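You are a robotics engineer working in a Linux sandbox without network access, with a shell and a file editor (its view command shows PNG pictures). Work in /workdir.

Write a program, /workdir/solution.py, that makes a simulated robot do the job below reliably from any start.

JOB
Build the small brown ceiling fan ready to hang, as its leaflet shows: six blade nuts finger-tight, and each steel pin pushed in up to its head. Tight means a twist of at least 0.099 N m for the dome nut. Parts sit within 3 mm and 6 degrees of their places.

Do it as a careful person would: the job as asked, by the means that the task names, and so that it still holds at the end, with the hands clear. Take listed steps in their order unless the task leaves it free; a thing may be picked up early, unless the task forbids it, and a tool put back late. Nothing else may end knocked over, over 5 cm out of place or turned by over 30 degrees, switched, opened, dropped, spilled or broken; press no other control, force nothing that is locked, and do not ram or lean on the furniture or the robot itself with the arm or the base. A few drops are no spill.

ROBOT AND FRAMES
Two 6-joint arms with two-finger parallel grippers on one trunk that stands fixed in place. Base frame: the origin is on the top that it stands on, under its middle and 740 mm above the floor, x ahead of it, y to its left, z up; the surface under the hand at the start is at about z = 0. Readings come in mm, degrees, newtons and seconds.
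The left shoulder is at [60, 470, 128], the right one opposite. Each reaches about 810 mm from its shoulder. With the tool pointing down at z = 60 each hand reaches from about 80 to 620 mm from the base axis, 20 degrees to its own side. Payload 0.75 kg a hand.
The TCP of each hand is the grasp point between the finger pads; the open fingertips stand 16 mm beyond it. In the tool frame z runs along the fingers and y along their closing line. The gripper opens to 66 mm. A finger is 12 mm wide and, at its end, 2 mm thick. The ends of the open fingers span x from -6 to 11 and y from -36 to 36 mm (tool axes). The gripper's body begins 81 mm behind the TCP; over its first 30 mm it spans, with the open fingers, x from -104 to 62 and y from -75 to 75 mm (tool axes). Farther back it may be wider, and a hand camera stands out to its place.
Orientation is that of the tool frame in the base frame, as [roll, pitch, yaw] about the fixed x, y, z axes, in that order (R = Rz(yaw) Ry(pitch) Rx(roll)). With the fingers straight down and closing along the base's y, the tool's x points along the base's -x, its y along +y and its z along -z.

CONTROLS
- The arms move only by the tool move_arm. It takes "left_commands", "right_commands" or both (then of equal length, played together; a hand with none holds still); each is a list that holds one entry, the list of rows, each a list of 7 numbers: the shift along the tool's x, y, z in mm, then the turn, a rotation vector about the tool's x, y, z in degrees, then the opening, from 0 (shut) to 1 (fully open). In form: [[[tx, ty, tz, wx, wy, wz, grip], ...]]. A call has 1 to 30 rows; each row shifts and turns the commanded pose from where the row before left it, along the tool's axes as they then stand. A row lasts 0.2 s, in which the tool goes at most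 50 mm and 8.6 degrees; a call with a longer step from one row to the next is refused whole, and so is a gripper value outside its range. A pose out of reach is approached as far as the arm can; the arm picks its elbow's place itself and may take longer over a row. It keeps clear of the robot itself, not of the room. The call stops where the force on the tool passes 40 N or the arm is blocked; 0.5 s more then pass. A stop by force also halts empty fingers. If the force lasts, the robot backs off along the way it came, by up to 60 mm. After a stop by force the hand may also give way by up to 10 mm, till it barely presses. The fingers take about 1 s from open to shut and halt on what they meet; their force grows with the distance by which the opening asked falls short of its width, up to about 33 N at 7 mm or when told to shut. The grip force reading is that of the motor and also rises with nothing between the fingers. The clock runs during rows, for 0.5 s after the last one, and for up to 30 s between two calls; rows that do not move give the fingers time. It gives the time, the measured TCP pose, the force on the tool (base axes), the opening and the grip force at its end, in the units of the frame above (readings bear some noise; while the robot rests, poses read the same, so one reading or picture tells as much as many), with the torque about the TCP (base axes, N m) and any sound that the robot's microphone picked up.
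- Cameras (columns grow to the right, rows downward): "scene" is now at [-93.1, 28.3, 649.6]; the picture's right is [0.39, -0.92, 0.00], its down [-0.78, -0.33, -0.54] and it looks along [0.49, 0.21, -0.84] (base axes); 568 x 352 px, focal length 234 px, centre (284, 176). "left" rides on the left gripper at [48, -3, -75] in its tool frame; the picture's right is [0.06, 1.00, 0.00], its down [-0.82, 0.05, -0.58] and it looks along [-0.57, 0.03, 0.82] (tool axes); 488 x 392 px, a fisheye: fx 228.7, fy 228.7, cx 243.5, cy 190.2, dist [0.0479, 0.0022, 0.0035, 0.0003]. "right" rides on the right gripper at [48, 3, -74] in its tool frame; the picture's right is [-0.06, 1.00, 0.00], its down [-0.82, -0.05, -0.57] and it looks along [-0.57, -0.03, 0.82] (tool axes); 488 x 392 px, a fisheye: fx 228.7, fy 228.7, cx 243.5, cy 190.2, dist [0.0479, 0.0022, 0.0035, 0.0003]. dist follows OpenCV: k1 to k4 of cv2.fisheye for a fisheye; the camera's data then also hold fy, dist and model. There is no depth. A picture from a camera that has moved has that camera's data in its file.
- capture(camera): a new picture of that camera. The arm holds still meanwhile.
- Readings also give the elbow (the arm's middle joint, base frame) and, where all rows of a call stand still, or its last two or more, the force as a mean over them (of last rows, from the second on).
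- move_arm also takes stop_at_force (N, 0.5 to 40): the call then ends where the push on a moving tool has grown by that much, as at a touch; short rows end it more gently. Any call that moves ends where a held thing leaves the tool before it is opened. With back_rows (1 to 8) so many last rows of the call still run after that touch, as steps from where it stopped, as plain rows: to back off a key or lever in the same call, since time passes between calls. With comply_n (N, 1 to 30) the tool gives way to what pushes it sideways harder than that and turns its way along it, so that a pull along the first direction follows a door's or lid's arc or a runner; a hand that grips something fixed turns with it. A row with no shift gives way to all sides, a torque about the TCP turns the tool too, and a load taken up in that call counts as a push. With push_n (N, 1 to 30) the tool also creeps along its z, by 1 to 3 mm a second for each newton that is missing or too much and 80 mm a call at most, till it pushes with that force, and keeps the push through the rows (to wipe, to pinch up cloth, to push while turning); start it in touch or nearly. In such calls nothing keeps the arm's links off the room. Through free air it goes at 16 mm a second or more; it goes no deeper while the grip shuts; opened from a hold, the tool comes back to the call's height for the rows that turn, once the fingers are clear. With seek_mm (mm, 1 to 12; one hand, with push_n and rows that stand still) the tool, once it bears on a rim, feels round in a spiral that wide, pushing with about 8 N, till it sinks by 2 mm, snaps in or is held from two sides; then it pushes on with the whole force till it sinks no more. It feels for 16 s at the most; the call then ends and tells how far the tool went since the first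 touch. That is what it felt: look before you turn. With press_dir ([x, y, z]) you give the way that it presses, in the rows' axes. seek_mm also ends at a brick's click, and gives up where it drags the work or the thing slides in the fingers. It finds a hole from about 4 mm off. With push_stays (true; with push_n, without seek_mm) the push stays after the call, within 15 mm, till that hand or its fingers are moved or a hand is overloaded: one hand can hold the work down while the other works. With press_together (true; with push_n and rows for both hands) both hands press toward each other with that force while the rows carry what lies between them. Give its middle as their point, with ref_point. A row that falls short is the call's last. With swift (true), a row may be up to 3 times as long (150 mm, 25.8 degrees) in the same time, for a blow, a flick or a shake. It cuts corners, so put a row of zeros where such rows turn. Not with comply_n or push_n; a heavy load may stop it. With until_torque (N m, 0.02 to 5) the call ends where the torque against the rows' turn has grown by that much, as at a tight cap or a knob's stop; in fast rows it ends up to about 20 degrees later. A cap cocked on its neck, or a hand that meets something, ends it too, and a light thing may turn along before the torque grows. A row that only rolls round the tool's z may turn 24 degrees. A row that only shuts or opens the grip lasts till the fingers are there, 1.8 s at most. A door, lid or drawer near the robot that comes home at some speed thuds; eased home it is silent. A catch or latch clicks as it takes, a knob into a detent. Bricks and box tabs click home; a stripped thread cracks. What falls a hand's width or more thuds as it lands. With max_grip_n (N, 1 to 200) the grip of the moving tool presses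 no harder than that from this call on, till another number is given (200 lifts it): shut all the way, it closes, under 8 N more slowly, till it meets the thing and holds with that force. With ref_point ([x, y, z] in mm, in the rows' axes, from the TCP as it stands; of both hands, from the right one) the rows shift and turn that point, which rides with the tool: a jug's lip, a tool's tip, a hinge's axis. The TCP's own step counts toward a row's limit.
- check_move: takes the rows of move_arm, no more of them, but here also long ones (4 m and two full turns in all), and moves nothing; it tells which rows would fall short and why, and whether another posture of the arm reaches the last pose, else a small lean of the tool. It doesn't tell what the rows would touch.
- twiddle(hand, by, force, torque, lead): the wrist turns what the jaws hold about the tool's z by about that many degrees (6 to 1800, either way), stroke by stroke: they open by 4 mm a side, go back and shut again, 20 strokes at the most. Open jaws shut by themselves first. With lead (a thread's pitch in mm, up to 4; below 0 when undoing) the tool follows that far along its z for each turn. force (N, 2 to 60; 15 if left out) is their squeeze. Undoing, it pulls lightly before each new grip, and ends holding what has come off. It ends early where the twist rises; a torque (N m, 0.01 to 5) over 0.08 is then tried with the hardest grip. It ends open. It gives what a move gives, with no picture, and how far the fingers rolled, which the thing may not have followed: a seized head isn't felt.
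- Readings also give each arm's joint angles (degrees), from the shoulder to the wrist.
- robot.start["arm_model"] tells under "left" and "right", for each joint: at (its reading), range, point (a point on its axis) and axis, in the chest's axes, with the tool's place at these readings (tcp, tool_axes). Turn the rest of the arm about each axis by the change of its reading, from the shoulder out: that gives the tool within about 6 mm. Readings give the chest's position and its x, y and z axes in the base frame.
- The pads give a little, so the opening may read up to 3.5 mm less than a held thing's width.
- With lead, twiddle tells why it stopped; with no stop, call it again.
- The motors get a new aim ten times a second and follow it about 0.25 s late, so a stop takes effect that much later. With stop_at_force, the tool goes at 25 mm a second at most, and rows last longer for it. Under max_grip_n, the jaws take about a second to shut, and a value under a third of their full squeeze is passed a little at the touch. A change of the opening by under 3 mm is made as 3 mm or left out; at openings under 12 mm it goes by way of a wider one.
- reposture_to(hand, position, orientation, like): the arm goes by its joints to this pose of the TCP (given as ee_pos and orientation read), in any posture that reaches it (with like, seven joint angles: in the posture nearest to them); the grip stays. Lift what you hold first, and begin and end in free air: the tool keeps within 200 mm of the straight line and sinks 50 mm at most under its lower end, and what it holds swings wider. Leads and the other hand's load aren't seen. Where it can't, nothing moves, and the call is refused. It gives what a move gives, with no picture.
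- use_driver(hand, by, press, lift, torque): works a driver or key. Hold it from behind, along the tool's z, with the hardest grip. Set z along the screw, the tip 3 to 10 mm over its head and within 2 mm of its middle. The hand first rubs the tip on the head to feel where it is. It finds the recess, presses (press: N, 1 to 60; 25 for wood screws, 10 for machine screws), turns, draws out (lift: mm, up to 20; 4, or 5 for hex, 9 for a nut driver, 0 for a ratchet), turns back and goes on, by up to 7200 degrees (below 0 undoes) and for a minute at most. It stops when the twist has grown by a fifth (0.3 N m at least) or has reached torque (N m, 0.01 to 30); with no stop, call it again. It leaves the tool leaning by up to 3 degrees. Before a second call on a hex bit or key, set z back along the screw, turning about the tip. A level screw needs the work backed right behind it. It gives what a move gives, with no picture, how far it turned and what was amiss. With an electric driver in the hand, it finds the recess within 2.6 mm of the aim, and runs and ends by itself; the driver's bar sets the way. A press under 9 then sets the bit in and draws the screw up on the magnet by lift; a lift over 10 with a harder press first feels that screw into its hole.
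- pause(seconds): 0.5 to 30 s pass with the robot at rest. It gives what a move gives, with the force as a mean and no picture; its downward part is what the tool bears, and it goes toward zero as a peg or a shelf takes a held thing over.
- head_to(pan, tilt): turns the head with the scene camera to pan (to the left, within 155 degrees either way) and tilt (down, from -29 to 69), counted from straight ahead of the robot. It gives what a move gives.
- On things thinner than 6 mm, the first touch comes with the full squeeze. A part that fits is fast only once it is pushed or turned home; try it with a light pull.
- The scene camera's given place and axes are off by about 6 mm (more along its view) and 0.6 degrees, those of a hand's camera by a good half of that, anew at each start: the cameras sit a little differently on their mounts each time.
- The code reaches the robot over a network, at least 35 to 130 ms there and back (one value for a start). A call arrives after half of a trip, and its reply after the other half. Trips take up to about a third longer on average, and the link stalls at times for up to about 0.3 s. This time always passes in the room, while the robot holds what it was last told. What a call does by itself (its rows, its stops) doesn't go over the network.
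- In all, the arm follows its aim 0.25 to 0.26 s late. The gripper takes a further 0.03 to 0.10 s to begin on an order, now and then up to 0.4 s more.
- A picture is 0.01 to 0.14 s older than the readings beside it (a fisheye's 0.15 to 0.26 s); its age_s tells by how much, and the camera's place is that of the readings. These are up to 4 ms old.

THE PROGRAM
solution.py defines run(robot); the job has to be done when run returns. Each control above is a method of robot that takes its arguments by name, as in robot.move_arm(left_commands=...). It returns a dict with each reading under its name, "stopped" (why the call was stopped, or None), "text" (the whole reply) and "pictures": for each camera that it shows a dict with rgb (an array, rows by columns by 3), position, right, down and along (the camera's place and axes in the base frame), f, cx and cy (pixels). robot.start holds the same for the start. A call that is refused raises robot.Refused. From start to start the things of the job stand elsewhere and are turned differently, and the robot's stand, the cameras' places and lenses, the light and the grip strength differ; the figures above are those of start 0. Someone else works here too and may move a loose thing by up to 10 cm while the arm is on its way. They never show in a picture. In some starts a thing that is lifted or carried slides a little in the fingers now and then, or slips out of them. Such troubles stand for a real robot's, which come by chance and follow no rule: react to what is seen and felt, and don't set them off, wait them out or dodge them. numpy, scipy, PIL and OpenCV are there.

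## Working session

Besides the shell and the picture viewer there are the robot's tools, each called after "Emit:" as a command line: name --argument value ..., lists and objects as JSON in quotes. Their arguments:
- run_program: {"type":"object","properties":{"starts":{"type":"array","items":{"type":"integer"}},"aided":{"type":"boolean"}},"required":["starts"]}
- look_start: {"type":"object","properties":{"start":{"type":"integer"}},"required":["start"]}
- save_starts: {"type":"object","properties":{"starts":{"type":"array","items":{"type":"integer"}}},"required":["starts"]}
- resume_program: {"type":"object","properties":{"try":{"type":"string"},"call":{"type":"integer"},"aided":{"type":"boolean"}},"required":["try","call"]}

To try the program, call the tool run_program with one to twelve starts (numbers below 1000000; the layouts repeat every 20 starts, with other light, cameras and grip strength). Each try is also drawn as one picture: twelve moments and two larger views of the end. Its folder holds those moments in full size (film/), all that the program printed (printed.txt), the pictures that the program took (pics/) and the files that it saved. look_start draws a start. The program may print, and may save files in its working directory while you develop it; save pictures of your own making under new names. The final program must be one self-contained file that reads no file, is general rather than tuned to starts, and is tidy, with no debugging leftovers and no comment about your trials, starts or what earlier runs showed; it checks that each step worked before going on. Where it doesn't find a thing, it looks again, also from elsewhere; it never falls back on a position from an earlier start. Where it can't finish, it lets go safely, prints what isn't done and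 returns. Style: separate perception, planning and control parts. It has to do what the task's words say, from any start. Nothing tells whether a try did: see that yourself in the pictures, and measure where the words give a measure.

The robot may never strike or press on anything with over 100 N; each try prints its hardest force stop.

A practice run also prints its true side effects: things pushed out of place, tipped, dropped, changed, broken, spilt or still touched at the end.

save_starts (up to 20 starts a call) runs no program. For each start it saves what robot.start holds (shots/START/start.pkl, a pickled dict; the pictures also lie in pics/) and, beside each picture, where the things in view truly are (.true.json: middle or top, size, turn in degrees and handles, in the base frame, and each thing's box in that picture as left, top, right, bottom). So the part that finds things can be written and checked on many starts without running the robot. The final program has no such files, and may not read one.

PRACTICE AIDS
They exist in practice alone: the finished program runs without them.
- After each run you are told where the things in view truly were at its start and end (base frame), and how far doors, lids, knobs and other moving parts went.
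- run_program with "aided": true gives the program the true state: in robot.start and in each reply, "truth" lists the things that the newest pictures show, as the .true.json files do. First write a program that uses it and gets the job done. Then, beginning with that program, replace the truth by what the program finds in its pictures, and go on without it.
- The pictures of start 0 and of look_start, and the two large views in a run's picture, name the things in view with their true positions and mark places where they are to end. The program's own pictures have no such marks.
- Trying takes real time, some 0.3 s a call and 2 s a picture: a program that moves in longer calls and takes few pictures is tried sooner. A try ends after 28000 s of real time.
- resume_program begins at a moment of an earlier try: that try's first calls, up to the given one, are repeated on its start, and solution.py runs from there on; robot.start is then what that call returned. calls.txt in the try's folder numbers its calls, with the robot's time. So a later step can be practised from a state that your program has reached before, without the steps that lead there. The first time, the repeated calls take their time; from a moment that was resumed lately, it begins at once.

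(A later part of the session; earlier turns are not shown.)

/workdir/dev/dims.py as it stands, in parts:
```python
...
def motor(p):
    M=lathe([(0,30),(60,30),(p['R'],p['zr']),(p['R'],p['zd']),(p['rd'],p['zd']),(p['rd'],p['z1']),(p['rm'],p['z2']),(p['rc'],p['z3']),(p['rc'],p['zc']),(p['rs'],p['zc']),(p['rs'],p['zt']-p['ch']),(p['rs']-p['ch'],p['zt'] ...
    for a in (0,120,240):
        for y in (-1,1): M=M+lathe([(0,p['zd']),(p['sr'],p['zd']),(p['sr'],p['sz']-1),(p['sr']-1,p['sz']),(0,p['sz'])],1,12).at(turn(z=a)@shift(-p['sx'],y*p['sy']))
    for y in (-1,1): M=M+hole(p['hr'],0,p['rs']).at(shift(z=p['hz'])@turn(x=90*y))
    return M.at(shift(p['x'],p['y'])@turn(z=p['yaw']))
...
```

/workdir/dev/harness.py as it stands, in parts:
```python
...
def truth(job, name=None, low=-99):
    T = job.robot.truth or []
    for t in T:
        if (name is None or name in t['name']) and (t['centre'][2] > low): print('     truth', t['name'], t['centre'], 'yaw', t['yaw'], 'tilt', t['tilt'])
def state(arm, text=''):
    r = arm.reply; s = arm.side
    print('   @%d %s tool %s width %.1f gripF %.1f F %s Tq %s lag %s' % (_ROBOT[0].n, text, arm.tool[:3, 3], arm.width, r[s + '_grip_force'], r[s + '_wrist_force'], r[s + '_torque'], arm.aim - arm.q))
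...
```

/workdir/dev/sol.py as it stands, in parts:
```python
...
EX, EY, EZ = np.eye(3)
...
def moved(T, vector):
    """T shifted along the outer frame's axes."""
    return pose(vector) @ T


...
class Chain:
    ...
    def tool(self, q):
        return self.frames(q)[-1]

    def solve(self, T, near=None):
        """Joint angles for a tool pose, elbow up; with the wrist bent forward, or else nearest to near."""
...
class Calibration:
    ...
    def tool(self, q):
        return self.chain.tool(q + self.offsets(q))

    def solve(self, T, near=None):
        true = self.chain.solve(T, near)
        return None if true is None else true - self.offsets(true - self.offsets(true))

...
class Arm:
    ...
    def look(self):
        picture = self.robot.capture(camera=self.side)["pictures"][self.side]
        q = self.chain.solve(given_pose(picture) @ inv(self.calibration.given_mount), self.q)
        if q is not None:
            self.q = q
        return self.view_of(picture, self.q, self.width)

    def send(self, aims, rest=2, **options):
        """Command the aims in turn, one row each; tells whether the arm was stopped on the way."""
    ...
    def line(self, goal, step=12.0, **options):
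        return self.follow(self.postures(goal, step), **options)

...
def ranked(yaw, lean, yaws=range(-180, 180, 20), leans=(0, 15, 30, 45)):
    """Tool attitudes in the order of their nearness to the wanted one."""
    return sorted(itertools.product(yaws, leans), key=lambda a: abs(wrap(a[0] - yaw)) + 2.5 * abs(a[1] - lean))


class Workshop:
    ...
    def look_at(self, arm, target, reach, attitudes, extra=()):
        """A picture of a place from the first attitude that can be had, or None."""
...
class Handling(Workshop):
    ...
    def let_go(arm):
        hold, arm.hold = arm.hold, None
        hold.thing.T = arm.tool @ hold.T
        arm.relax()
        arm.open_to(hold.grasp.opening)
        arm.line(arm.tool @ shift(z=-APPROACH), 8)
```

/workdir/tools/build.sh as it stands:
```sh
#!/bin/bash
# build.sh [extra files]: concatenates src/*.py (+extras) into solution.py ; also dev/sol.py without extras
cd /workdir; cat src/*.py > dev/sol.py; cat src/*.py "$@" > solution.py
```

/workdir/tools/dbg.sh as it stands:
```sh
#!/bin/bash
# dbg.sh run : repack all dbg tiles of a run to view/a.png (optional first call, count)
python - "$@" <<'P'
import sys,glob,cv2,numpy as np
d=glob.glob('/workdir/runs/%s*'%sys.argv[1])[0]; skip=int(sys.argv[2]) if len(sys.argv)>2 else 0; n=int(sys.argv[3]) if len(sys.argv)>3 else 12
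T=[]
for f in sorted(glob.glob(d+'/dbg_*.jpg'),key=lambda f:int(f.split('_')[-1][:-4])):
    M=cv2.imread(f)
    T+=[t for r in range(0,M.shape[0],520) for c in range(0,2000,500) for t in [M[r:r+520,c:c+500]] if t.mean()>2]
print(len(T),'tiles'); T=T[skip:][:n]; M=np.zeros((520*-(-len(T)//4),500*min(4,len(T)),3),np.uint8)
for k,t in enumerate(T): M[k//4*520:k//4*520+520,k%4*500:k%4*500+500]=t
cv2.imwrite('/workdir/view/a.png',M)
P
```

Emit:
run_program --starts '[3,7,8]' --aided true

```text
start 3: the program ran to its end; ended at 160 s after 100 calls; force stops 0; side effects: sf pin is still touched; picture: runs/021_start3/film.png
truly, at the start (base frame, mm): short fan blade middle [389.0, -6.0, 8.0], turned 4.0 degrees; short fan blade middle [370.0, -112.0, 8.0], turned 0.0 degrees; short fan blade middle [259.0, -248.0, 8.0], turned -19.0 degrees; down rod middle [385.0, 490.0, 105.0], turned -90.0 degrees; steel pin middle [440.0, 410.0, 15.0], turned -177.0 degrees; bell canopy middle [183.0, 267.0, 33.0], turned -96.0 degrees; trim ring middle [378.0, 256.0, 6.0], turned -91.0 degrees; cup canopy middle [297.0, 397.0, 27.0], turned -100.0 degrees; shackle middle [384.0, 418.0, 31.0], turned -75.0 degrees; steel pin middle [480.0, 410.0, 15.0], turned -3.0 degrees; rubber reel middle [430.0, 335.0, 23.0], turned 0.0 degrees; steel pin middle [520.0, 410.0, 15.0], turned -177.0 degrees; dome nut middle [388.0, 365.0, 8.0], turned -109.0 degrees; dome nut middle [499.0, 325.0, 8.0], turned -104.0 degrees; dome nut middle [501.0, 261.0, 8.0], turned -100.0 degrees; dome nut middle [451.0, 140.0, 8.0], turned -123.0 degrees
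truly, at the end (base frame, mm): short fan blade middle [389.0, -6.0, 8.0], turned 4.0 degrees; short fan blade middle [370.0, -112.0, 8.0], turned 0.0 degrees; short fan blade middle [259.0, -248.0, 8.0], turned -19.0 degrees; down rod middle [335.0, 150.0, 205.0], turned -89.0 degrees; steel pin middle [334.0, 163.0, 126.0], turned -47.0 degrees; bell canopy middle [183.0, 267.0, 33.0], turned -96.0 degrees; trim ring middle [378.0, 256.0, 6.0], turned -91.0 degrees; cup canopy middle [297.0, 397.0, 27.0], turned -100.0 degrees; shackle middle [384.0, 418.0, 31.0], turned -75.0 degrees; steel pin middle [480.0, 410.0, 15.0], turned -3.0 degrees; rubber reel middle [430.0, 335.0, 23.0], turned 0.0 degrees; steel pin middle [520.0, 410.0, 15.0], turned -177.0 degrees; dome nut middle [388.0, 365.0, 8.0], turned -109.0 degrees; dome nut middle [499.0, 325.0, 8.0], turned -104.0 degrees; dome nut middle [501.0, 261.0, 8.0], turned -100.0 degrees; dome nut middle [451.0, 140.0, 8.0], turned -123.0 degrees

  File "solution.py", line 1975, in experiment
    job.mount(JOINTS[job.step - 1])
    ~~~~~~~~~^^^^^^^^^^^^^^^^^^^^^^
  File "solution.py", line 1961, in mount
    if miss @ way > short + 4.5: raise Trouble('stuck')
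                                 ^^^^^^^^^^^^^^^^^^^^^^
<run_path>.Trouble: stuck

start 7: the program ran to its end; ended at 140 s after 91 calls; force stops 0; side effects: sf pin is still touched; picture: runs/021_start7/film.png
truly, at the start (base frame, mm): short fan blade middle [314.0, 3.0, 8.0], turned 0.0 degrees; short fan blade middle [378.0, -105.0, 8.0], turned -5.0 degrees; short fan blade middle [304.0, -234.0, 8.0], turned -1.0 degrees; down rod middle [385.0, 490.0, 105.0], turned -90.0 degrees; steel pin middle [440.0, 410.0, 15.0], turned -177.0 degrees; bell canopy middle [217.0, 335.0, 33.0], turned -90.0 degrees; trim ring middle [423.0, 251.0, 6.0], turned -116.0 degrees; cup canopy middle [233.0, 468.0, 27.0], turned -98.0 degrees; shackle middle [372.0, 410.0, 31.0], turned -94.0 degrees; steel pin middle [480.0, 410.0, 15.0], turned -3.0 degrees; rubber reel middle [430.0, 335.0, 23.0], turned 0.0 degrees; steel pin middle [520.0, 410.0, 15.0], turned -177.0 degrees; dome nut middle [451.0, 197.0, 8.0], turned -117.0 degrees; dome nut middle [409.0, 191.0, 8.0], turned -104.0 degrees; dome nut middle [449.0, 141.0, 8.0], turned -56.0 degrees; dome nut middle [500.0, 217.0, 8.0], turned -75.0 degrees
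truly, at the end (base frame, mm): short fan blade middle [314.0, 3.0, 8.0], turned 0.0 degrees; short fan blade middle [378.0, -105.0, 8.0], turned -5.0 degrees; short fan blade middle [304.0, -234.0, 8.0], turned -1.0 degrees; down rod middle [335.0, 150.0, 205.0], turned -104.0 degrees; steel pin middle [440.0, 410.0, 15.0], turned -177.0 degrees; bell canopy middle [217.0, 335.0, 33.0], turned -90.0 degrees; trim ring middle [423.0, 251.0, 6.0], turned -116.0 degrees; cup canopy middle [233.0, 468.0, 27.0], turned -98.0 degrees; shackle middle [372.0, 410.0, 31.0], turned -94.0 degrees; steel pin middle [341.0, 180.0, 124.0], turned 99.0 degrees; rubber reel middle [430.0, 335.0, 23.0], turned 0.0 degrees; dome nut middle [451.0, 197.0, 8.0], turned -117.0 degrees; dome nut middle [409.0, 191.0, 8.0], turned -104.0 degrees; dome nut middle [449.0, 141.0, 8.0], turned -56.0 degrees; dome nut middle [500.0, 217.0, 8.0], turned -75.0 degrees; dome nut middle [454.0, 78.0, 8.0], turned -59.0 degrees

  File "solution.py", line 1975, in experiment
    job.mount(JOINTS[job.step - 1])
    ~~~~~~~~~^^^^^^^^^^^^^^^^^^^^^^
  File "solution.py", line 1961, in mount
    if miss @ way > short + 4.5: raise Trouble('stuck')
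                                 ^^^^^^^^^^^^^^^^^^^^^^
<run_path>.Trouble: stuck

start 8: the program ran to its end; ended at 86 s after 48 calls; force stops 0; side effects: sf rod is still touched; sf rod does not stay where it was left; picture: runs/021_start8/film.png
truly, at the start (base frame, mm): short fan blade middle [245.0, -1.0, 8.0], turned 3.0 degrees; short fan blade middle [367.0, -111.0, 8.0], turned -1.0 degrees; short fan blade middle [325.0, -243.0, 8.0], turned -18.0 degrees; down rod middle [385.0, 490.0, 105.0], turned -90.0 degrees; steel pin middle [440.0, 410.0, 15.0], turned -177.0 degrees; bell canopy middle [208.0, 316.0, 33.0], turned -87.0 degrees; trim ring middle [321.0, 277.0, 6.0], turned -68.0 degrees; cup canopy middle [253.0, 448.0, 27.0], turned -91.0 degrees; shackle middle [370.0, 405.0, 31.0], turned -110.0 degrees; steel pin middle [480.0, 410.0, 15.0], turned -3.0 degrees; rubber reel middle [430.0, 335.0, 23.0], turned 0.0 degrees; steel pin middle [520.0, 410.0, 15.0], turned -177.0 degrees; dome nut middle [460.0, 261.0, 8.0], turned -115.0 degrees; dome nut middle [444.0, 162.0, 8.0], turned -83.0 degrees; dome nut middle [419.0, 82.0, 8.0], turned -55.0 degrees; dome nut middle [467.0, 75.0, 8.0], turned -58.0 degrees
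truly, at the end (base frame, mm): short fan blade middle [245.0, -1.0, 8.0], turned 3.0 degrees; short fan blade middle [367.0, -111.0, 8.0], turned -1.0 degrees; short fan blade middle [325.0, -243.0, 8.0], turned -18.0 degrees; down rod middle [337.0, 135.0, 221.0], turned -92.0 degrees; bell canopy middle [208.0, 316.0, 33.0], turned -87.0 degrees; trim ring middle [321.0, 277.0, 6.0], turned -68.0 degrees; cup canopy middle [253.0, 448.0, 27.0], turned -91.0 degrees; shackle middle [370.0, 405.0, 31.0], turned -110.0 degrees; steel pin middle [480.0, 410.0, 15.0], turned -3.0 degrees; rubber reel middle [430.0, 335.0, 23.0], turned 0.0 degrees; steel pin middle [520.0, 410.0, 15.0], turned -177.0 degrees; dome nut middle [460.0, 261.0, 8.0], turned -115.0 degrees; dome nut middle [444.0, 162.0, 8.0], turned -83.0 degrees; dome nut middle [419.0, 82.0, 8.0], turned -55.0 degrees; dome nut middle [467.0, 75.0, 8.0], turned -58.0 degrees; dome nut middle [503.0, 165.0, 8.0], turned -116.0 degrees

  File "solution.py", line 1975, in experiment
    job.mount(JOINTS[job.step - 1])
    ~~~~~~~~~^^^^^^^^^^^^^^^^^^^^^^
  File "solution.py", line 1961, in mount
    if miss @ way > short + 4.5: raise Trouble('stuck')
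                                 ^^^^^^^^^^^^^^^^^^^^^^
<run_path>.Trouble: stuck
```

```bash
cd /workdir; sed -n '/surveyed/,$p' runs/021_start3/log.txt | cut -c1-220 | grep -v "^  File\|^    [a-z~^]"
```

```text
== surveyed  call 26  t 46  cpu 12  wall {'move_arm': 36, 'capture': 23}
plan rod lean 59.999999999999986 59.999999999999986 heading -95.70631399697552 -90.3513068213896 point (0, 0, 26) costs 0.6199580933170158 0.4501901137750554 q [-27.79   2.91 124.87 -77.94  52.13 114.73]
   #29 see_loose s0.93 n400 c0.45  moved(tool axes) [-0.37 -2.16 -0.54 -4.7  -0.15 -2.58]
   settle 0 calls -> 0.43
   #34 see_held s0.91 n310 c0.24  moved(tool axes) [-0.66  0.39  0.85 -0.61  1.13  0.02]
   @34 taken tool [387.78 494.48  87.34] width 27.3 gripF 33.0 F [-0.2, 0.0, -5.7] Tq [0.1, -0.02, 0.15] lag [-0.28 -1.35 -0.02 -0.1  -0.19 -0.1 ]
in hand [ 0.35 -1.68 -0.82  1.02  0.03  0.19]
     truth down rod [386.0, 491.0, 148.0] yaw -90.0 tilt 0
     mine [388.11 488.29 149.08]
== rod taken  call 34  t 71  cpu 13  wall {'move_arm': 58, 'capture': 27}
   #37 see_held s0.90 n309 c0.23  moved(tool axes) [-0.6   0.43  0.89 -0.55  1.4   0.03]
   #37 see_fan s0.81 n211 c0.26  moved(tool axes) [-0.28  0.31 -0.29 -0.1   0.03 -0.03]
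   #37 see_fan+far s0.81 n211 c0.25  moved(tool axes) [-0.28  0.32 -0.3  -0.1   0.03 -0.03]
   miss [ 3.09 -0.26 43.2 ] turn [ 0.35 -0.23  0.01] mine [336.83 147.2  248.59]
     truth down rod [338.0, 150.0, 248.0] yaw -90.0 tilt 1
   settle 3 calls -> 0.56
   #43 see_held s0.87 n307 c0.17  moved(tool axes) [-0.71  0.45  1.13 -0.32  1.54  0.28]
   #43 see_fan s0.83 n226 c0.18  moved(tool axes) [-0.11 -0.11 -0.   -0.05  0.06 -0.02]
   #43 see_fan+far s0.83 n226 c0.18  moved(tool axes) [-0.11 -0.11 -0.02 -0.04  0.05 -0.02]
   miss [-0.98  1.73 31.22] turn [-0.28 -0.18 -0.42] mine [332.84 150.25 236.32]
     truth down rod [334.0, 153.0, 236.0] yaw -90.0 tilt 1
   settle 4 calls -> 0.88
   #50 see_held s0.90 n309 c0.25  moved(tool axes) [-0.7   0.48  1.13 -0.64  1.66  0.07]
   #50 see_fan s0.83 n227 c0.14  moved(tool axes) [-0.45 -0.01  0.39 -0.12  0.05 -0.07]
   #50 see_fan+far s0.83 n227 c0.14  moved(tool axes) [-0.46 -0.02  0.39 -0.12  0.05 -0.07]
   miss [-0.32  2.01 30.75] turn [ 0.26 -0.27  0.21] mine [333.34 149.24 235.95]
     truth down rod [334.0, 153.0, 236.0] yaw -90.0 tilt 1
   settle 1 calls -> 0.54
   #54 see_held s0.88 n306 c0.23  moved(tool axes) [-0.6   0.43  0.91 -0.48  1.37  0.23]
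   #54 see_fan s0.84 n231 c0.19  moved(tool axes) [-0.29  0.01 -0.36  0.06  0.08  0.04]
   #54 see_fan+far s0.84 n232 c0.19  moved(tool axes) [-0.29  0.01 -0.37  0.05  0.08  0.03]
   miss [-0.81  0.75 31.7 ] turn [-0.48 -0.15 -0.25] mine [333.06 149.51 237.13]
     truth down rod [334.0, 152.0, 237.0] yaw -90.0 tilt 1
== rod poised  call 54  t 97  cpu 13  wall {'move_arm': 89, 'capture': 33}
advance 21.0 22.592647280966744
   @55  tool [334.19 153.57 166.21] width 27.3 gripF 32.8 F [2.5, -1.7, 1.3] Tq [0.0, 0.0, -0.11] lag [ 0.08  0.24  0.73 -0.22 -0.09  0.18]
   #56 see_held s0.89 n308 c0.22  moved(tool axes) [-0.65  0.43  0.66 -0.31  1.03  0.4 ]
   #56 see_fan s0.79 n218 c0.08  moved(tool axes) [-0.62  0.36  0.05  0.02  0.08 -0.02]
   #56 see_fan+far s0.79 n218 c0.08  moved(tool axes) [-0.62  0.37  0.05  0.01  0.08 -0.03]
   miss [-0.11  1.   22.49] turn [-0.92 -0.45 -0.52] mine [333.67 150.39 228.01]
     truth down rod [334.0, 153.0, 227.0] yaw -90.0 tilt 2
advance -1 1.8314948785955067
   @57  tool [334.42 153.07 145.39] width 27.3 gripF 33.0 F [2.8, -2.3, 1.3] Tq [-0.03, 0.05, -0.13] lag [ 0.26  0.51  0.6  -0.02  0.12  0.56]
   #58 see_held s0.87 n309 c0.22  moved(tool axes) [ 0.17  0.49 -0.11 -0.46  1.94  0.24]
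   #58 see_fan s0.78 n221 c0.12  moved(tool axes) [-0.55  0.14 -0.14  0.18  0.15  0.05]
   #58 see_fan+far s0.78 n221 c0.12  moved(tool axes) [-0.55  0.13 -0.14  0.18  0.15  0.06]
   miss [-0.13  1.8   1.32] turn [-0.29 -0.41  0.08] mine [333.79 150.13 206.88]
     truth down rod [334.0, 153.0, 207.0] yaw -90.0 tilt 2
== rod in  call 58  t 102  cpu 14  wall {'move_arm': 95, 'capture': 36}
   #62 see_fan s0.75 n273 c0.07  moved(tool axes) [-0.54 -0.11 -0.31  0.02  0.04 -0.05]
   #62 see_fan+far s0.75 n273 c0.07  moved(tool axes) [-0.55 -0.11 -0.32  0.03  0.04 -0.05]
   #62 mount s0.91 n393 c0.37  moved(tool axes) [ 0.03 -1.11  0.05 -1.2   0.04 -0.62]
seated [-0.27 -0.02 -0.08  0.03 -0.01  1.35]
     truth down rod [335.0, 150.0, 205.0] yaw -90.0 tilt 0
== rod on  call 62  t 107  cpu 14  wall {'move_arm': 100, 'capture': 38}
plan pin lean 43.0 43.00000000000048 heading -87.6216433369684 -90.30797652143617 point (1.5, 0, -5) costs 2.118958007240102 1.419695615392839 q [-29.75  -0.64 119.79 -50.32  50.22  89.67]
   #65 see_loose s0.87 n68 c0.53  moved(tool axes) [-0.53  3.32  0.49  1.32 -0.13  1.43]
   settle 3 calls -> 0.40
   #73 see_held s0.83 n48 c0.69  moved(tool axes) [-1.56  0.04 -0.74  0.99  0.56  2.89]
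   #73 see_held+far s0.84 n47 c0.68  moved(tool axes) [-0.64  0.07 -2.35  1.22  0.78  2.76]
   @73 taken tool [442.98 435.99  70.74] width 11.3 gripF 33.0 F [-0.3, -0.4, -3.5] Tq [0.04, -0.09, 0.12] lag [-0.2  -1.08 -0.41  0.05  0.1  -0.21]
in hand [-0.77 -0.23  1.69  2.46  0.5   1.04]
     truth steel pin [440.0, 410.0, 57.0] yaw 177.0 tilt 90
     truth steel pin [480.0, 410.0, 15.0] yaw -3.0 tilt 90
     truth steel pin [520.0, 410.0, 15.0] yaw -177.0 tilt 90
     mine [442.15 407.06  58.48]
== pin taken  call 73  t 125  cpu 14  wall {'move_arm': 116, 'capture': 41}
   #76 see_held s0.86 n48 c0.63  moved(tool axes) [-1.96  0.06 -0.32  1.   -0.16  3.  ]
   #76 see_fan s0.85 n499 c0.61  moved(tool axes) [-0.64 -0.05  0.12 -0.09  0.03 -0.  ]
   #76 see_host s0.98 n199 c0.38  moved(tool axes) [-2.47 -0.48 -1.89  0.17  2.39 -0.31]
   miss [ 0.86 57.39  0.46] turn [-2.88 -0.94 -0.25] mine [334.9  204.71 124.32]
     truth steel pin [335.0, 208.0, 123.0] yaw 157.0 tilt 90
     truth down rod [335.0, 150.0, 205.0] yaw -90.0 tilt 0
   settle 4 calls -> 0.54
   #83 see_held s0.87 n53 c0.82  moved(tool axes) [-1.82  0.02 -0.41  0.98 -3.91  3.03]
   #83 see_fan s0.85 n509 c0.59  moved(tool axes) [-0.6  -0.19 -0.31  0.05  0.01  0.05]
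   #83 see_fan+far s0.85 n509 c0.59  moved(tool axes) [-0.6  -0.18 -0.3   0.05  0.01  0.06]
   #83 see_host s0.95 n175 c0.35  moved(tool axes) [-1.19  4.35 -0.61  2.9   1.2   2.98]
   miss [ 1.83 41.77  2.08] turn [-2.33 -0.11  4.73] mine [333.66 189.36 126.65]
     truth steel pin [334.0, 192.0, 124.0] yaw -80.0 tilt 87
     truth down rod [335.0, 150.0, 205.0] yaw -90.0 tilt 0
   settle 1 calls -> 0.53
   #87 see_held s0.94 n46 c0.83  moved(tool axes) [-2.06  0.19 -0.32  1.13  0.46  3.35]
   #87 see_fan s0.83 n496 c0.58  moved(tool axes) [-0.36  0.34 -0.48 -0.06 -0.    0.03]
   #87 see_fan+far s0.83 n496 c0.58  moved(tool axes) [-0.36  0.34 -0.48 -0.06 -0.    0.03]
   #87 see_host s0.90 n204 c0.55  moved(tool axes) [-1.5  -0.75 -2.    0.24  2.48 -0.44]
   miss [-2.93 43.54 -2.41] turn [ 3.43  0.23 -4.6 ] mine [332.97 191.13 124.22]
     truth steel pin [334.0, 194.0, 123.0] yaw -84.0 tilt 84
     truth down rod [335.0, 150.0, 205.0] yaw -90.0 tilt 0
   settle 4 calls -> 1.14
   #94 see_held s0.93 n51 c0.86  moved(tool axes) [-1.89  0.05 -0.46  1.23 -2.7   2.88]
   #94 see_fan s0.83 n512 c0.55  moved(tool axes) [-0.13 -0.31 -0.24 -0.01  0.05  0.01]
   #94 see_fan+far s0.83 n512 c0.55  moved(tool axes) [-0.13 -0.31 -0.25 -0.02  0.05  0.02]
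   #94 see_host s0.97 n174 c0.33  moved(tool axes) [-1.63  2.2  -0.86  1.69  1.94  1.46]
   miss [ 1.51 43.03  3.24] turn [-3.23  0.21  2.51] mine [334.46 190.32 126.64]
     truth steel pin [335.0, 193.0, 125.0] yaw -71.0 tilt 88
     truth down rod [335.0, 150.0, 205.0] yaw -90.0 tilt 0
== pin poised  call 94  t 152  cpu 15  wall {'move_arm': 145, 'capture': 46}
advance 31.0 31.38988853318471
   @95  tool [334.47 207.92 138.7 ] width 11.3 gripF 33.5 F [-1.6, 1.5, -0.1] Tq [0.02, 0.09, -0.09] lag [-0.24  0.36 -0.37  0.06 -0.24 -0.13]
   #96 see_held s0.87 n47 c0.70  moved(tool axes) [-2.    0.13 -0.34  0.75  0.43  2.51]
   #96 see_fan s0.82 n536 c0.53  moved(tool axes) [-0.54 -0.19 -0.17 -0.03  0.03  0.01]
   #96 see_fan+far s0.82 n536 c0.53  moved(tool axes) [-0.54 -0.19 -0.16 -0.03  0.04  0.02]
   #96 see_host s0.94 n170 c0.28  moved(tool axes) [-1.84  1.12 -1.04  0.89  2.54  0.85]
   miss [ 0.37 32.42  1.1 ] turn [-0.83  0.4   2.14] mine [333.68 179.4  125.76]
     truth steel pin [334.0, 182.0, 125.0] yaw -65.0 tilt 89
     truth down rod [335.0, 150.0, 205.0] yaw -90.0 tilt 0
advance 20.0 21.538219128540206
   @97  tool [333.98 197.71 138.43] width 11.3 gripF 33.3 F [-2.6, 2.8, 0.2] Tq [0.01, 0.1, -0.06] lag [-0.4   0.34 -0.42 -0.1  -0.23 -0.15]
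   #98 see_held s0.74 n49 c0.52  moved(tool axes) [-2.    0.14 -0.33  1.08 -0.85  2.97]
   #98 see_held+far s0.85 n43 c0.64  moved(tool axes) [-3.99  0.25  2.85  0.8   3.27  2.13]
   #98 see_fan s0.77 n476 c0.46  moved(tool axes) [-0.11  0.05 -0.51 -0.    0.04  0.02]
   #98 see_fan+far s0.77 n476 c0.46  moved(tool axes) [-0.11  0.05 -0.52 -0.01  0.03  0.02]
   #98 see_host s0.92 n161 c0.20  moved(tool axes) [-0.99 -2.82 -0.57 -2.18  1.77 -2.43]
   miss [-1.08 18.7  -2.73] turn [ 2.61  1.18 -1.96] mine [333.87 166.07 123.48]
     truth steel pin [334.0, 172.0, 125.0] yaw -61.0 tilt 89
     truth down rod [335.0, 150.0, 205.0] yaw -89.0 tilt 0
advance 8 8.042663294249966
   @99  tool [334.02 188.12 138.75] width 11.3 gripF 32.5 F [-3.3, 2.3, -1.2] Tq [0.02, 0.12, -0.08] lag [-0.38  0.13 -0.26  0.31 -0.36 -0.51]
   #100 see_held s0.60 n49 c0.43  moved(tool axes) [-1.94  0.2  -0.29  0.09 -1.27  0.25]
   #100 see_held+far s1.00 n30 c0.82  moved(tool axes) [ 1.4  -0.23 -9.17  0.05 14.58  0.11]
   #100 see_fan s0.77 n458 c0.40  moved(tool axes) [-0.52  0.05 -0.34 -0.04  0.06 -0.02]
   #100 see_fan+far s0.77 n458 c0.40  moved(tool axes) [-0.52  0.05 -0.34 -0.04  0.06 -0.02]
   #100 see_host s0.96 n153 c0.12  moved(tool axes) [-0.85 -0.29 -0.03 -0.39  1.   -0.2 ]
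   miss [ 0.07 23.66 -6.11] turn [14.43  2.56  2.74] mine [333.6  169.86 125.34]
     truth steel pin [334.0, 163.0, 126.0] yaw -47.0 tilt 89
     truth down rod [335.0, 150.0, 205.0] yaw -89.0 tilt 0
Traceback (most recent call last):
<run_path>.Trouble: stuck

calls 100 t 160.3 cpu 16 {'move_arm': 154, 'capture': 50}
```

```bash
cd /workdir; sed -n '/surveyed/,$p' runs/021_start8/log.txt | cut -c1-220 | grep -v "^  File\|^    [a-z~^]"; tools/dbg.sh 021_start3 0 12
```

```text
== surveyed  call 24  t 41  cpu 12  wall {'move_arm': 33, 'capture': 25}
plan rod lean 59.999999999999986 59.99999999999999 heading -89.04860883678117 -89.87354584320755 point (0, 0, 26) costs 0.5646266151313855 0.45168206920813125 q [-27.59   2.17 125.44 -79.04  50.69 114.62]
   #28 see_loose s0.93 n387 c0.48  moved(tool axes) [ 1.23 -0.58 -0.13 -0.71  0.01 -0.11]
   settle 1 calls -> 0.44
   #34 see_held s0.82 n303 c0.26  moved(tool axes) [-1.05  0.17  0.75 -0.45  0.44 -0.18]
   #34 see_held+far s0.72 n314 c0.18  moved(tool axes) [-1.26  0.01 -0.14 -0.7  -3.46  0.3 ]
   @34 taken tool [382.76 497.77  82.23] width 27.4 gripF 33.3 F [-0.6, -0.7, -4.8] Tq [0.05, -0.06, 0.1] lag [ 0.09 -1.45 -0.11 -0.01  0.2  -0.07]
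in hand [ 0.3  -0.85  0.72  0.57 -0.26  0.64]
     truth down rod [386.0, 490.0, 146.0] yaw -90.0 tilt 1
     mine [383.32 492.94 145.49]
== rod taken  call 34  t 67  cpu 12  wall {'move_arm': 55, 'capture': 28}
   #37 see_held s0.80 n304 c0.21  moved(tool axes) [-0.87  0.19  0.59 -0.54  0.74 -0.15]
   #37 see_held+far s0.79 n304 c0.23  moved(tool axes) [-1.12  0.22  1.31 -0.07  1.26  0.12]
   #37 see_fan s0.83 n231 c0.35  moved(tool axes) [ 0.06  0.19  0.65 -0.19 -0.16 -0.  ]
   #37 see_fan+far s0.83 n231 c0.35  moved(tool axes) [ 0.06  0.2   0.68 -0.19 -0.15 -0.  ]
   miss [ 2.99  2.73 42.13] turn [ 0.92 -0.3   0.13] mine [337.75 153.51 246.76]
     truth down rod [338.0, 151.0, 247.0] yaw -92.0 tilt 0
   settle 4 calls -> 1.77
   #44 see_held s0.79 n303 c0.19  moved(tool axes) [-0.98  0.21  0.97  0.29  1.17  0.31]
   #44 see_held+far s0.78 n309 c0.28  moved(tool axes) [-1.15  0.21  1.4   0.11  1.37  0.19]
   #44 see_fan s0.83 n238 c0.30  moved(tool axes) [ 0.55 -0.2  -0.22 -0.03 -0.11  0.09]
   #44 see_fan+far s0.83 n238 c0.30  moved(tool axes) [ 0.55 -0.19 -0.24 -0.04 -0.12  0.09]
   miss [-0.29 -1.05 30.89] turn [ 1.35 -0.03 -0.58] mine [334.97 148.99 235.5 ]
     truth down rod [335.0, 147.0, 236.0] yaw -91.0 tilt 0
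== rod poised  call 44  t 81  cpu 13  wall {'move_arm': 71, 'capture': 32}
advance 21.0 22.042505412684946
   @45  tool [334.54 154.25 163.58] width 27.4 gripF 33.2 F [0.3, 0.2, 0.8] Tq [0.02, 0.03, -0.12] lag [ 0.15  0.44  0.33 -0.03 -0.04  0.19]
   #46 see_held s0.78 n316 c0.23  moved(tool axes) [-1.01  0.24  0.88 -1.01  6.16 -0.32]
   #46 see_held+far s0.79 n321 c0.24  moved(tool axes) [-1.17  0.27  1.43 -1.15  6.62 -0.39]
   #46 see_fan s0.81 n230 c0.21  moved(tool axes) [ 0.41 -0.55  0.03 -0.06 -0.11  0.02]
   #46 see_fan+far s0.81 n230 c0.21  moved(tool axes) [ 0.41 -0.55  0.03 -0.05 -0.12  0.03]
   miss [ 0.22  0.96 21.33] turn [ 6.27 -0.11  0.85] mine [335.18 142.74 225.42]
     truth down rod [335.0, 141.0, 226.0] yaw -92.0 tilt 5
advance -1 16.704866471500765
   @47  tool [335.77 151.93 157.99] width 27.0 gripF 32.7 F [-7.0, 11.0, 18.2] Tq [0.03, 0.18, -0.03] lag [-0.03  1.92  0.9   0.87 -1.    1.62]
   #48 see_held s0.73 n324 c0.14  moved(tool axes) [-1.35  0.09 -0.31 -0.71  8.91  0.05]
   #48 see_held+far s0.78 n329 c0.29  moved(tool axes) [-0.57  0.26 -0.22 -0.28 13.73 -0.27]
   #48 see_fan s0.75 n215 c0.12  moved(tool axes) [-0.    0.79  0.54  0.11  0.17 -0.2 ]
   #48 see_fan+far s0.75 n215 c0.11  moved(tool axes) [-0.01  0.79  0.58  0.13  0.18 -0.19]
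   miss [ 0.39  2.78 16.16] turn [11.42  0.24  0.94] mine [337.22 135.11 218.98]
     truth down rod [337.0, 135.0, 221.0] yaw -92.0 tilt 9
Traceback (most recent call last):
<run_path>.Trouble: stuck

calls 48 t 86.2 cpu 13 {'move_arm': 77, 'capture': 34}
18 tiles
```

View /workdir/view/a.png

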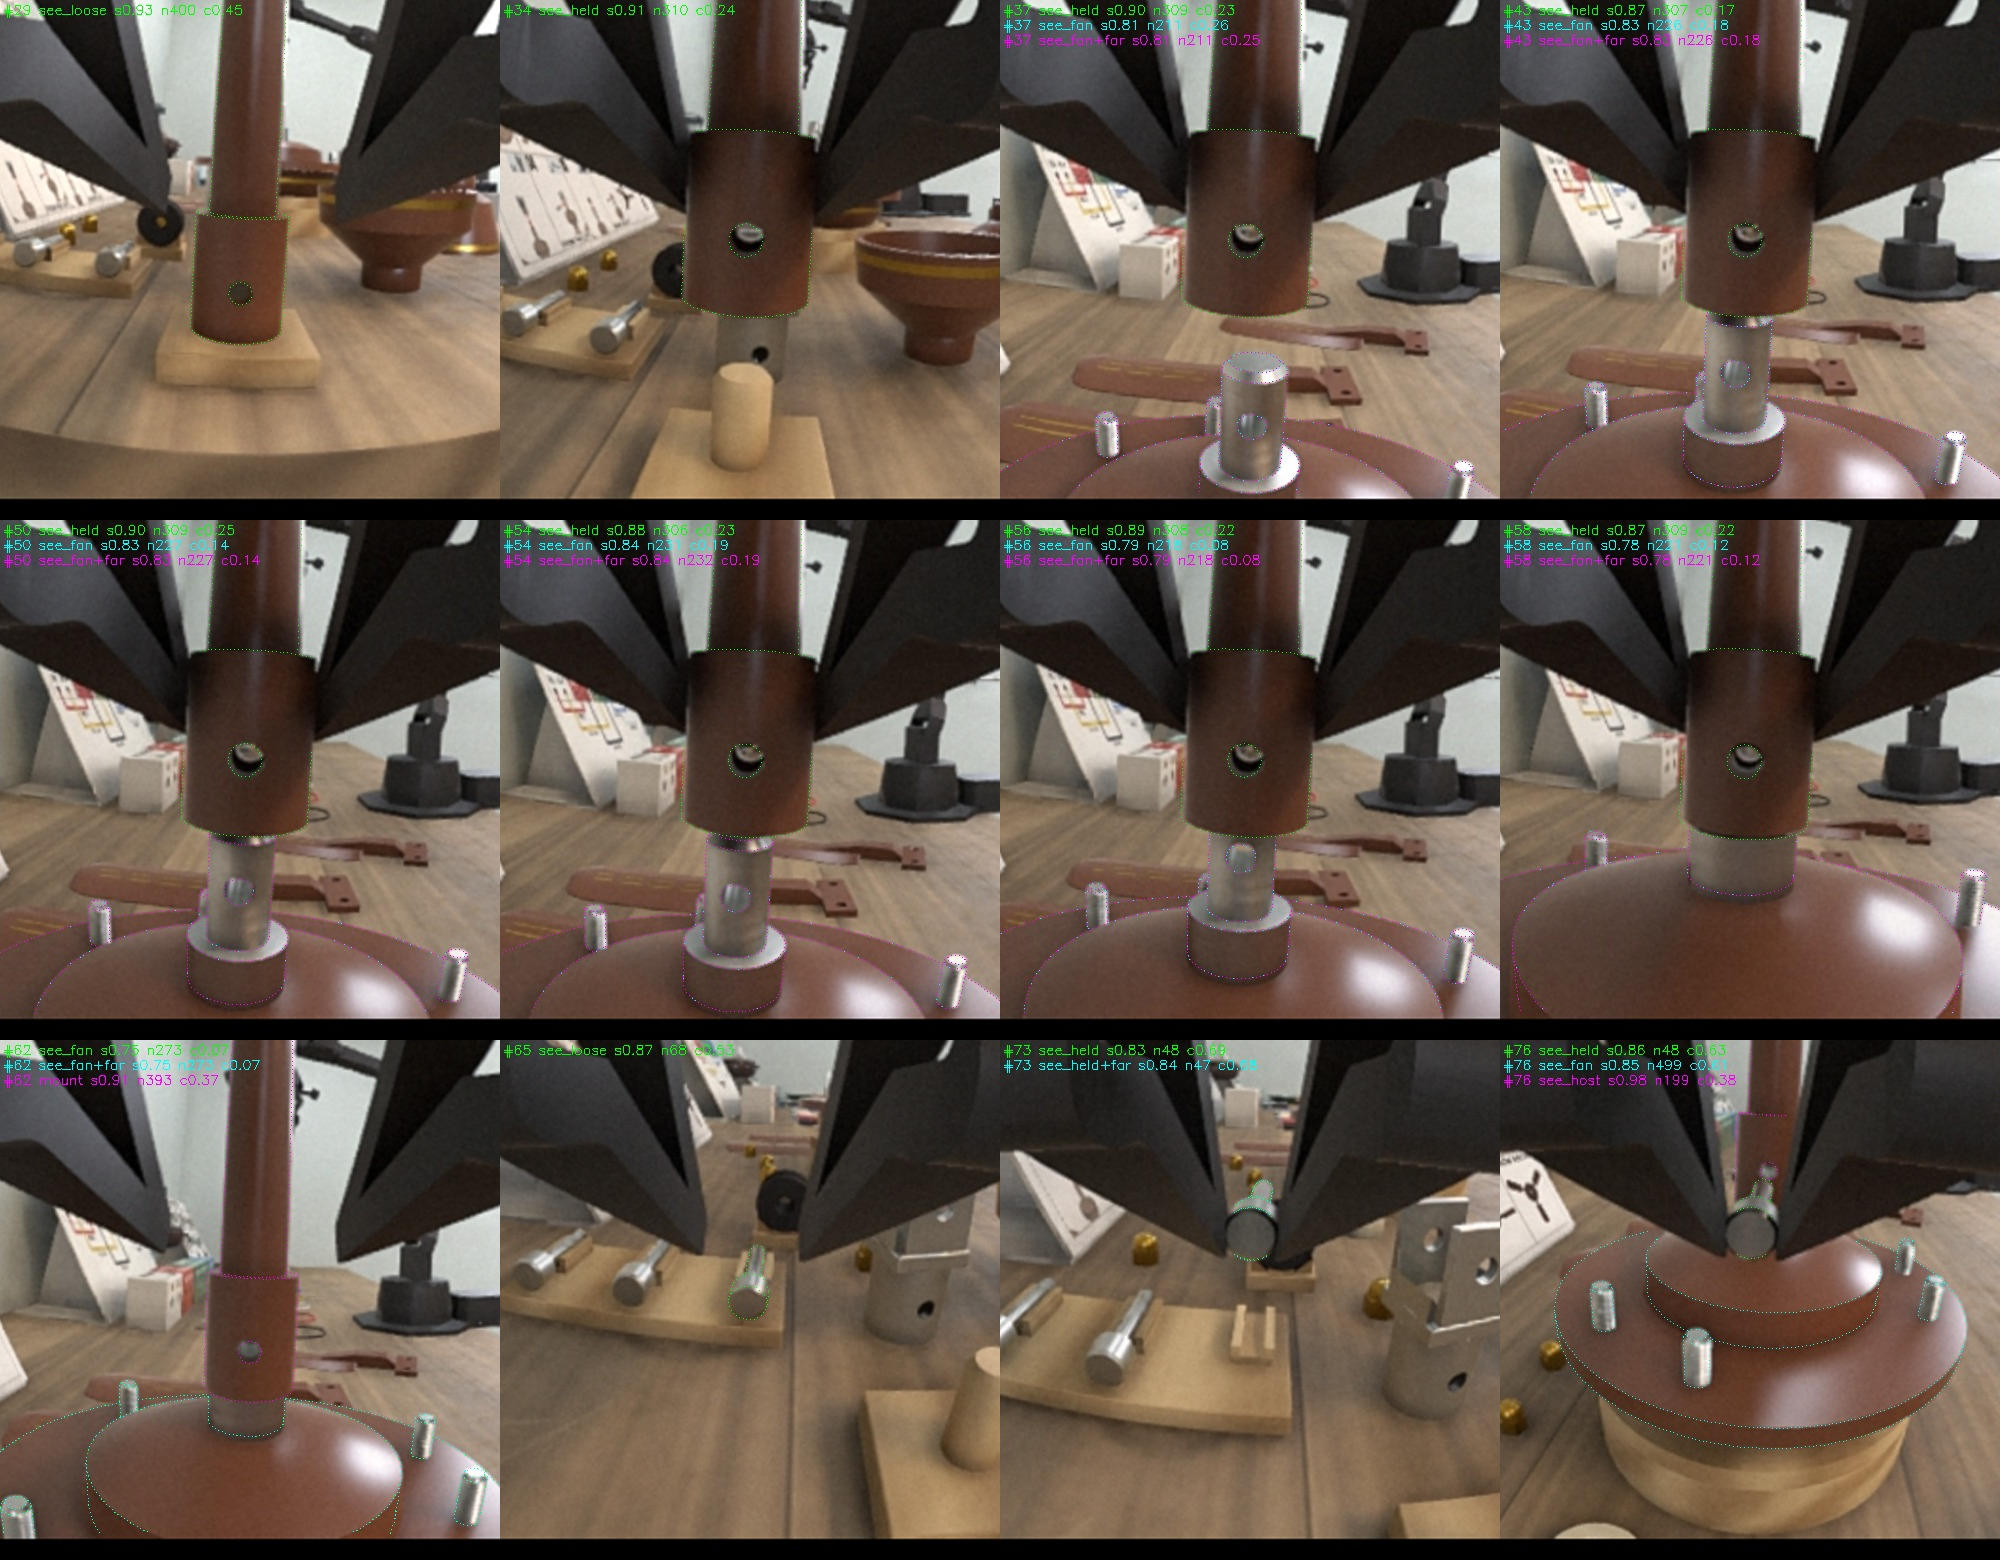

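```bash
cd /workdir; tools/dbg.sh 021_start3 12 6; python - <<'P'
import cv2
im=cv2.imread('/workdir/view/a.png'); T=[im[r+90:r+330,c+130:c+370] for r in (0,520) for c in range(0,2000,500)][:6]
import numpy as np
cv2.imwrite('/workdir/view/a.png',cv2.resize(np.vstack([np.hstack(T[:3]),np.hstack(T[3:])]),None,fx=2,fy=2,interpolation=cv2.INTER_CUBIC))
P
```

```text
18 tiles
```

View /workdir/view/a.png

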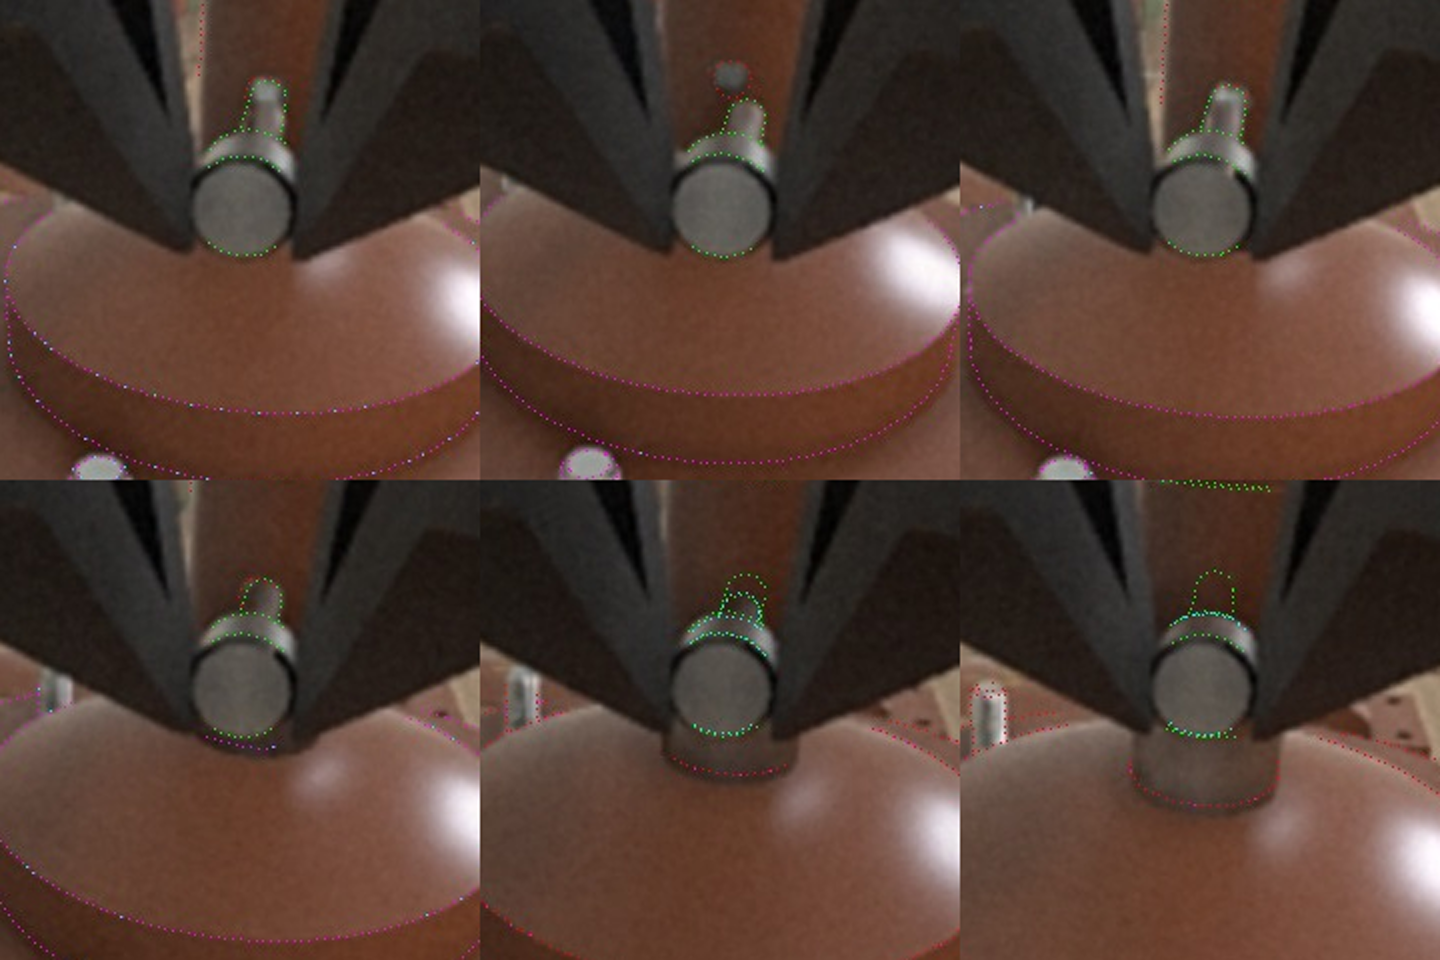

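```bash
cd /workdir; cat > dev/x3.py <<'P'
RESUME=('021_start3',94)
def experiment(R, job):
    arm=job.left; t=arm.hold.thing
    for d in (11,10,10,4,3,2,2,2,2,2):
        arm.line(moved(arm.tool,-d*EY) if d>5 else moved(arm.calibration.tool(arm.aim),-d*EY),3,touching=True) if d>5 else arm.send([arm.chain.solve(moved(arm.chain.tool(arm.aim),-d*EY),arm.aim)],rest=2)
        state(arm); arm.look(); truth(job,None,90); truth(job,'motor')
    job.let_go(arm); arm.look(); truth(job,None,90)
    job.look_at(arm,job.motor.T[:3,3]+125*EZ,130,ranked(0,45)); truth(job,None,90)
P
tools/build.sh dev/harness.py dev/x2.py dev/x3.py
```

```text
(no output)
```

Emit:
resume_program --try "021_start3" --call 94 --aided true

```text
start 3: the program ran to its end; ended at 180 s after 27 calls; force stops 0; side effects: none; picture: runs/022_start3/film.png
truly, at the start (base frame, mm): short fan blade middle [389.0, -6.0, 8.0], turned 4.0 degrees; short fan blade middle [370.0, -112.0, 8.0], turned 0.0 degrees; short fan blade middle [259.0, -248.0, 8.0], turned -19.0 degrees; down rod middle [385.0, 490.0, 105.0], turned -90.0 degrees; steel pin middle [440.0, 410.0, 15.0], turned -177.0 degrees; bell canopy middle [183.0, 267.0, 33.0], turned -96.0 degrees; trim ring middle [378.0, 256.0, 6.0], turned -91.0 degrees; cup canopy middle [297.0, 397.0, 27.0], turned -100.0 degrees; shackle middle [384.0, 418.0, 31.0], turned -75.0 degrees; steel pin middle [480.0, 410.0, 15.0], turned -3.0 degrees; rubber reel middle [430.0, 335.0, 23.0], turned 0.0 degrees; steel pin middle [520.0, 410.0, 15.0], turned -177.0 degrees; dome nut middle [388.0, 365.0, 8.0], turned -109.0 degrees; dome nut middle [499.0, 325.0, 8.0], turned -104.0 degrees; dome nut middle [501.0, 261.0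, 8.0], turned -100.0 degrees; dome nut middle [451.0, 140.0, 8.0], turned -123.0 degrees
truly, at the end (base frame, mm): short fan blade middle [389.0, -6.0, 8.0], turned 4.0 degrees; short fan blade middle [370.0, -112.0, 8.0], turned 0.0 degrees; short fan blade middle [259.0, -248.0, 8.0], turned -19.0 degrees; down rod middle [335.0, 150.0, 205.0], turned -89.0 degrees; steel pin middle [335.0, 152.0, 124.0], turned 1.0 degrees; bell canopy middle [183.0, 267.0, 33.0], turned -96.0 degrees; cup canopy middle [297.0, 397.0, 27.0], turned -100.0 degrees; shackle middle [384.0, 418.0, 31.0], turned -75.0 degrees; steel pin middle [480.0, 410.0, 15.0], turned -3.0 degrees; rubber reel middle [430.0, 335.0, 23.0], turned 0.0 degrees; steel pin middle [520.0, 410.0, 15.0], turned -177.0 degrees; dome nut middle [388.0, 365.0, 8.0], turned -109.0 degrees; dome nut middle [499.0, 325.0, 8.0], turned -104.0 degrees; dome nut middle [501.0, 261.0, 8.0], turned -100.0 degrees; dome nut middle [451.0, 140.0, 8.0], turned -123.0 degrees; dome nut middle [446.0, 193.0, 8.0], turned -78.0 degrees
```

```bash
cd /workdir; cut -c1-200 runs/022*/log.txt; ls runs/022*/pics | tail -3
```

```text
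   @95  tool [334.19 209.92 138.49] width 11.3 gripF 33.7 F [-4.2, 4.1, 0.6] Tq [0.04, 0.09, -0.1] lag [-0.37  0.45 -0.51  0.08 -0.32 -0.43]
     truth down rod [335.0, 150.0, 205.0] yaw -90.0 tilt 0
     truth steel pin [334.0, 184.0, 125.0] yaw -68.0 tilt 89
   @97  tool [334.02 201.91 138.62] width 11.3 gripF 33.1 F [-3.0, 2.3, -0.1] Tq [0.02, 0.08, -0.06] lag [-0.29  0.35 -0.41 -0.07 -0.18 -0.13]
     truth down rod [335.0, 150.0, 205.0] yaw -89.0 tilt 0
     truth steel pin [334.0, 176.0, 125.0] yaw -63.0 tilt 89
   @99  tool [334.35 192.31 139.05] width 11.3 gripF 33.2 F [-3.9, 1.2, -0.4] Tq [0.03, -0.03, -0.02] lag [-0.22  0.11 -0.17  0.16 -0.21 -0.39]
     truth down rod [335.0, 150.0, 205.0] yaw -89.0 tilt 0
     truth steel pin [335.0, 167.0, 125.0] yaw -57.0 tilt 89
   @101  tool [334.32 188.8  139.16] width 11.3 gripF 33.4 F [-3.0, 2.2, -0.1] Tq [0.01, 0.07, -0.11] lag [-0.33  0.11 -0.16  0.19 -0.4  -0.27]
     truth down rod [335.0, 150.0, 205.0] yaw -89.0 tilt 0
     truth steel pin [334.0, 163.0, 126.0] yaw -50.0 tilt 89
   @103  tool [333.9  186.71 138.86] width 11.3 gripF 32.9 F [-2.6, 3.2, -1.0] Tq [0.0, 0.09, -0.05] lag [-0.42  0.25 -0.4   0.25 -0.33 -0.35]
     truth down rod [335.0, 150.0, 205.0] yaw -89.0 tilt 0
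     truth steel pin [334.0, 161.0, 126.0] yaw -49.0 tilt 89
   @105  tool [334.09 184.91 138.46] width 11.3 gripF 33.5 F [-2.1, 1.6, 0.0] Tq [0.07, 0.04, -0.14] lag [-0.44  0.24 -0.46  0.28 -0.22 -0.58]
     truth down rod [335.0, 150.0, 205.0] yaw -89.0 tilt 0
     truth steel pin [334.0, 159.0, 125.0] yaw -53.0 tilt 89
   @107  tool [334.08 183.21 138.57] width 11.3 gripF 33.1 F [-1.9, 2.9, -0.9] Tq [0.0, 0.11, -0.07] lag [-0.49  0.28 -0.49  0.3  -0.26 -0.41]
     truth down rod [335.0, 150.0, 205.0] yaw -89.0 tilt 0
     truth steel pin [334.0, 157.0, 125.0] yaw -48.0 tilt 89
   @109  tool [334.16 181.3  138.78] width 11.3 gripF 32.5 F [-2.5, 2.9, -1.2] Tq [0.03, 0.11, -0.03] lag [-0.55  0.24 -0.41  0.29 -0.42 -0.41]
     truth down rod [335.0, 150.0, 205.0] yaw -89.0 tilt 0
     truth steel pin [334.0, 156.0, 125.0] yaw -47.0 tilt 89
   @111  tool [334.04 179.1  138.58] width 11.3 gripF 33.3 F [-3.4, 2.2, -0.6] Tq [-0.04, 0.12, -0.01] lag [-0.5   0.22 -0.43  0.32 -0.37 -0.42]
     truth down rod [335.0, 150.0, 205.0] yaw -89.0 tilt 0
     truth steel pin [335.0, 153.0, 125.0] yaw -47.0 tilt 89
   @113  tool [334.03 177.   138.49] width 11.3 gripF 32.6 F [-3.5, 3.3, -0.9] Tq [0.01, 0.08, -0.09] lag [-0.49  0.2  -0.43  0.34 -0.34 -0.43]
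     truth down rod [335.0, 150.0, 205.0] yaw -89.0 tilt 0
     truth steel pin [335.0, 152.0, 125.0] yaw -47.0 tilt 89
     truth down rod [335.0, 150.0, 205.0] yaw -89.0 tilt 0
     truth steel pin [335.0, 152.0, 124.0] yaw 1.0 tilt 90
     truth down rod [335.0, 150.0, 205.0] yaw -89.0 tilt 0
     truth steel pin [335.0, 152.0, 124.0] yaw 1.0 tilt 90
calls 121 t 179.8 cpu 1 {'move_arm': 29, 'capture': 17}
141_left.png
145_left.json
145_left.png
```

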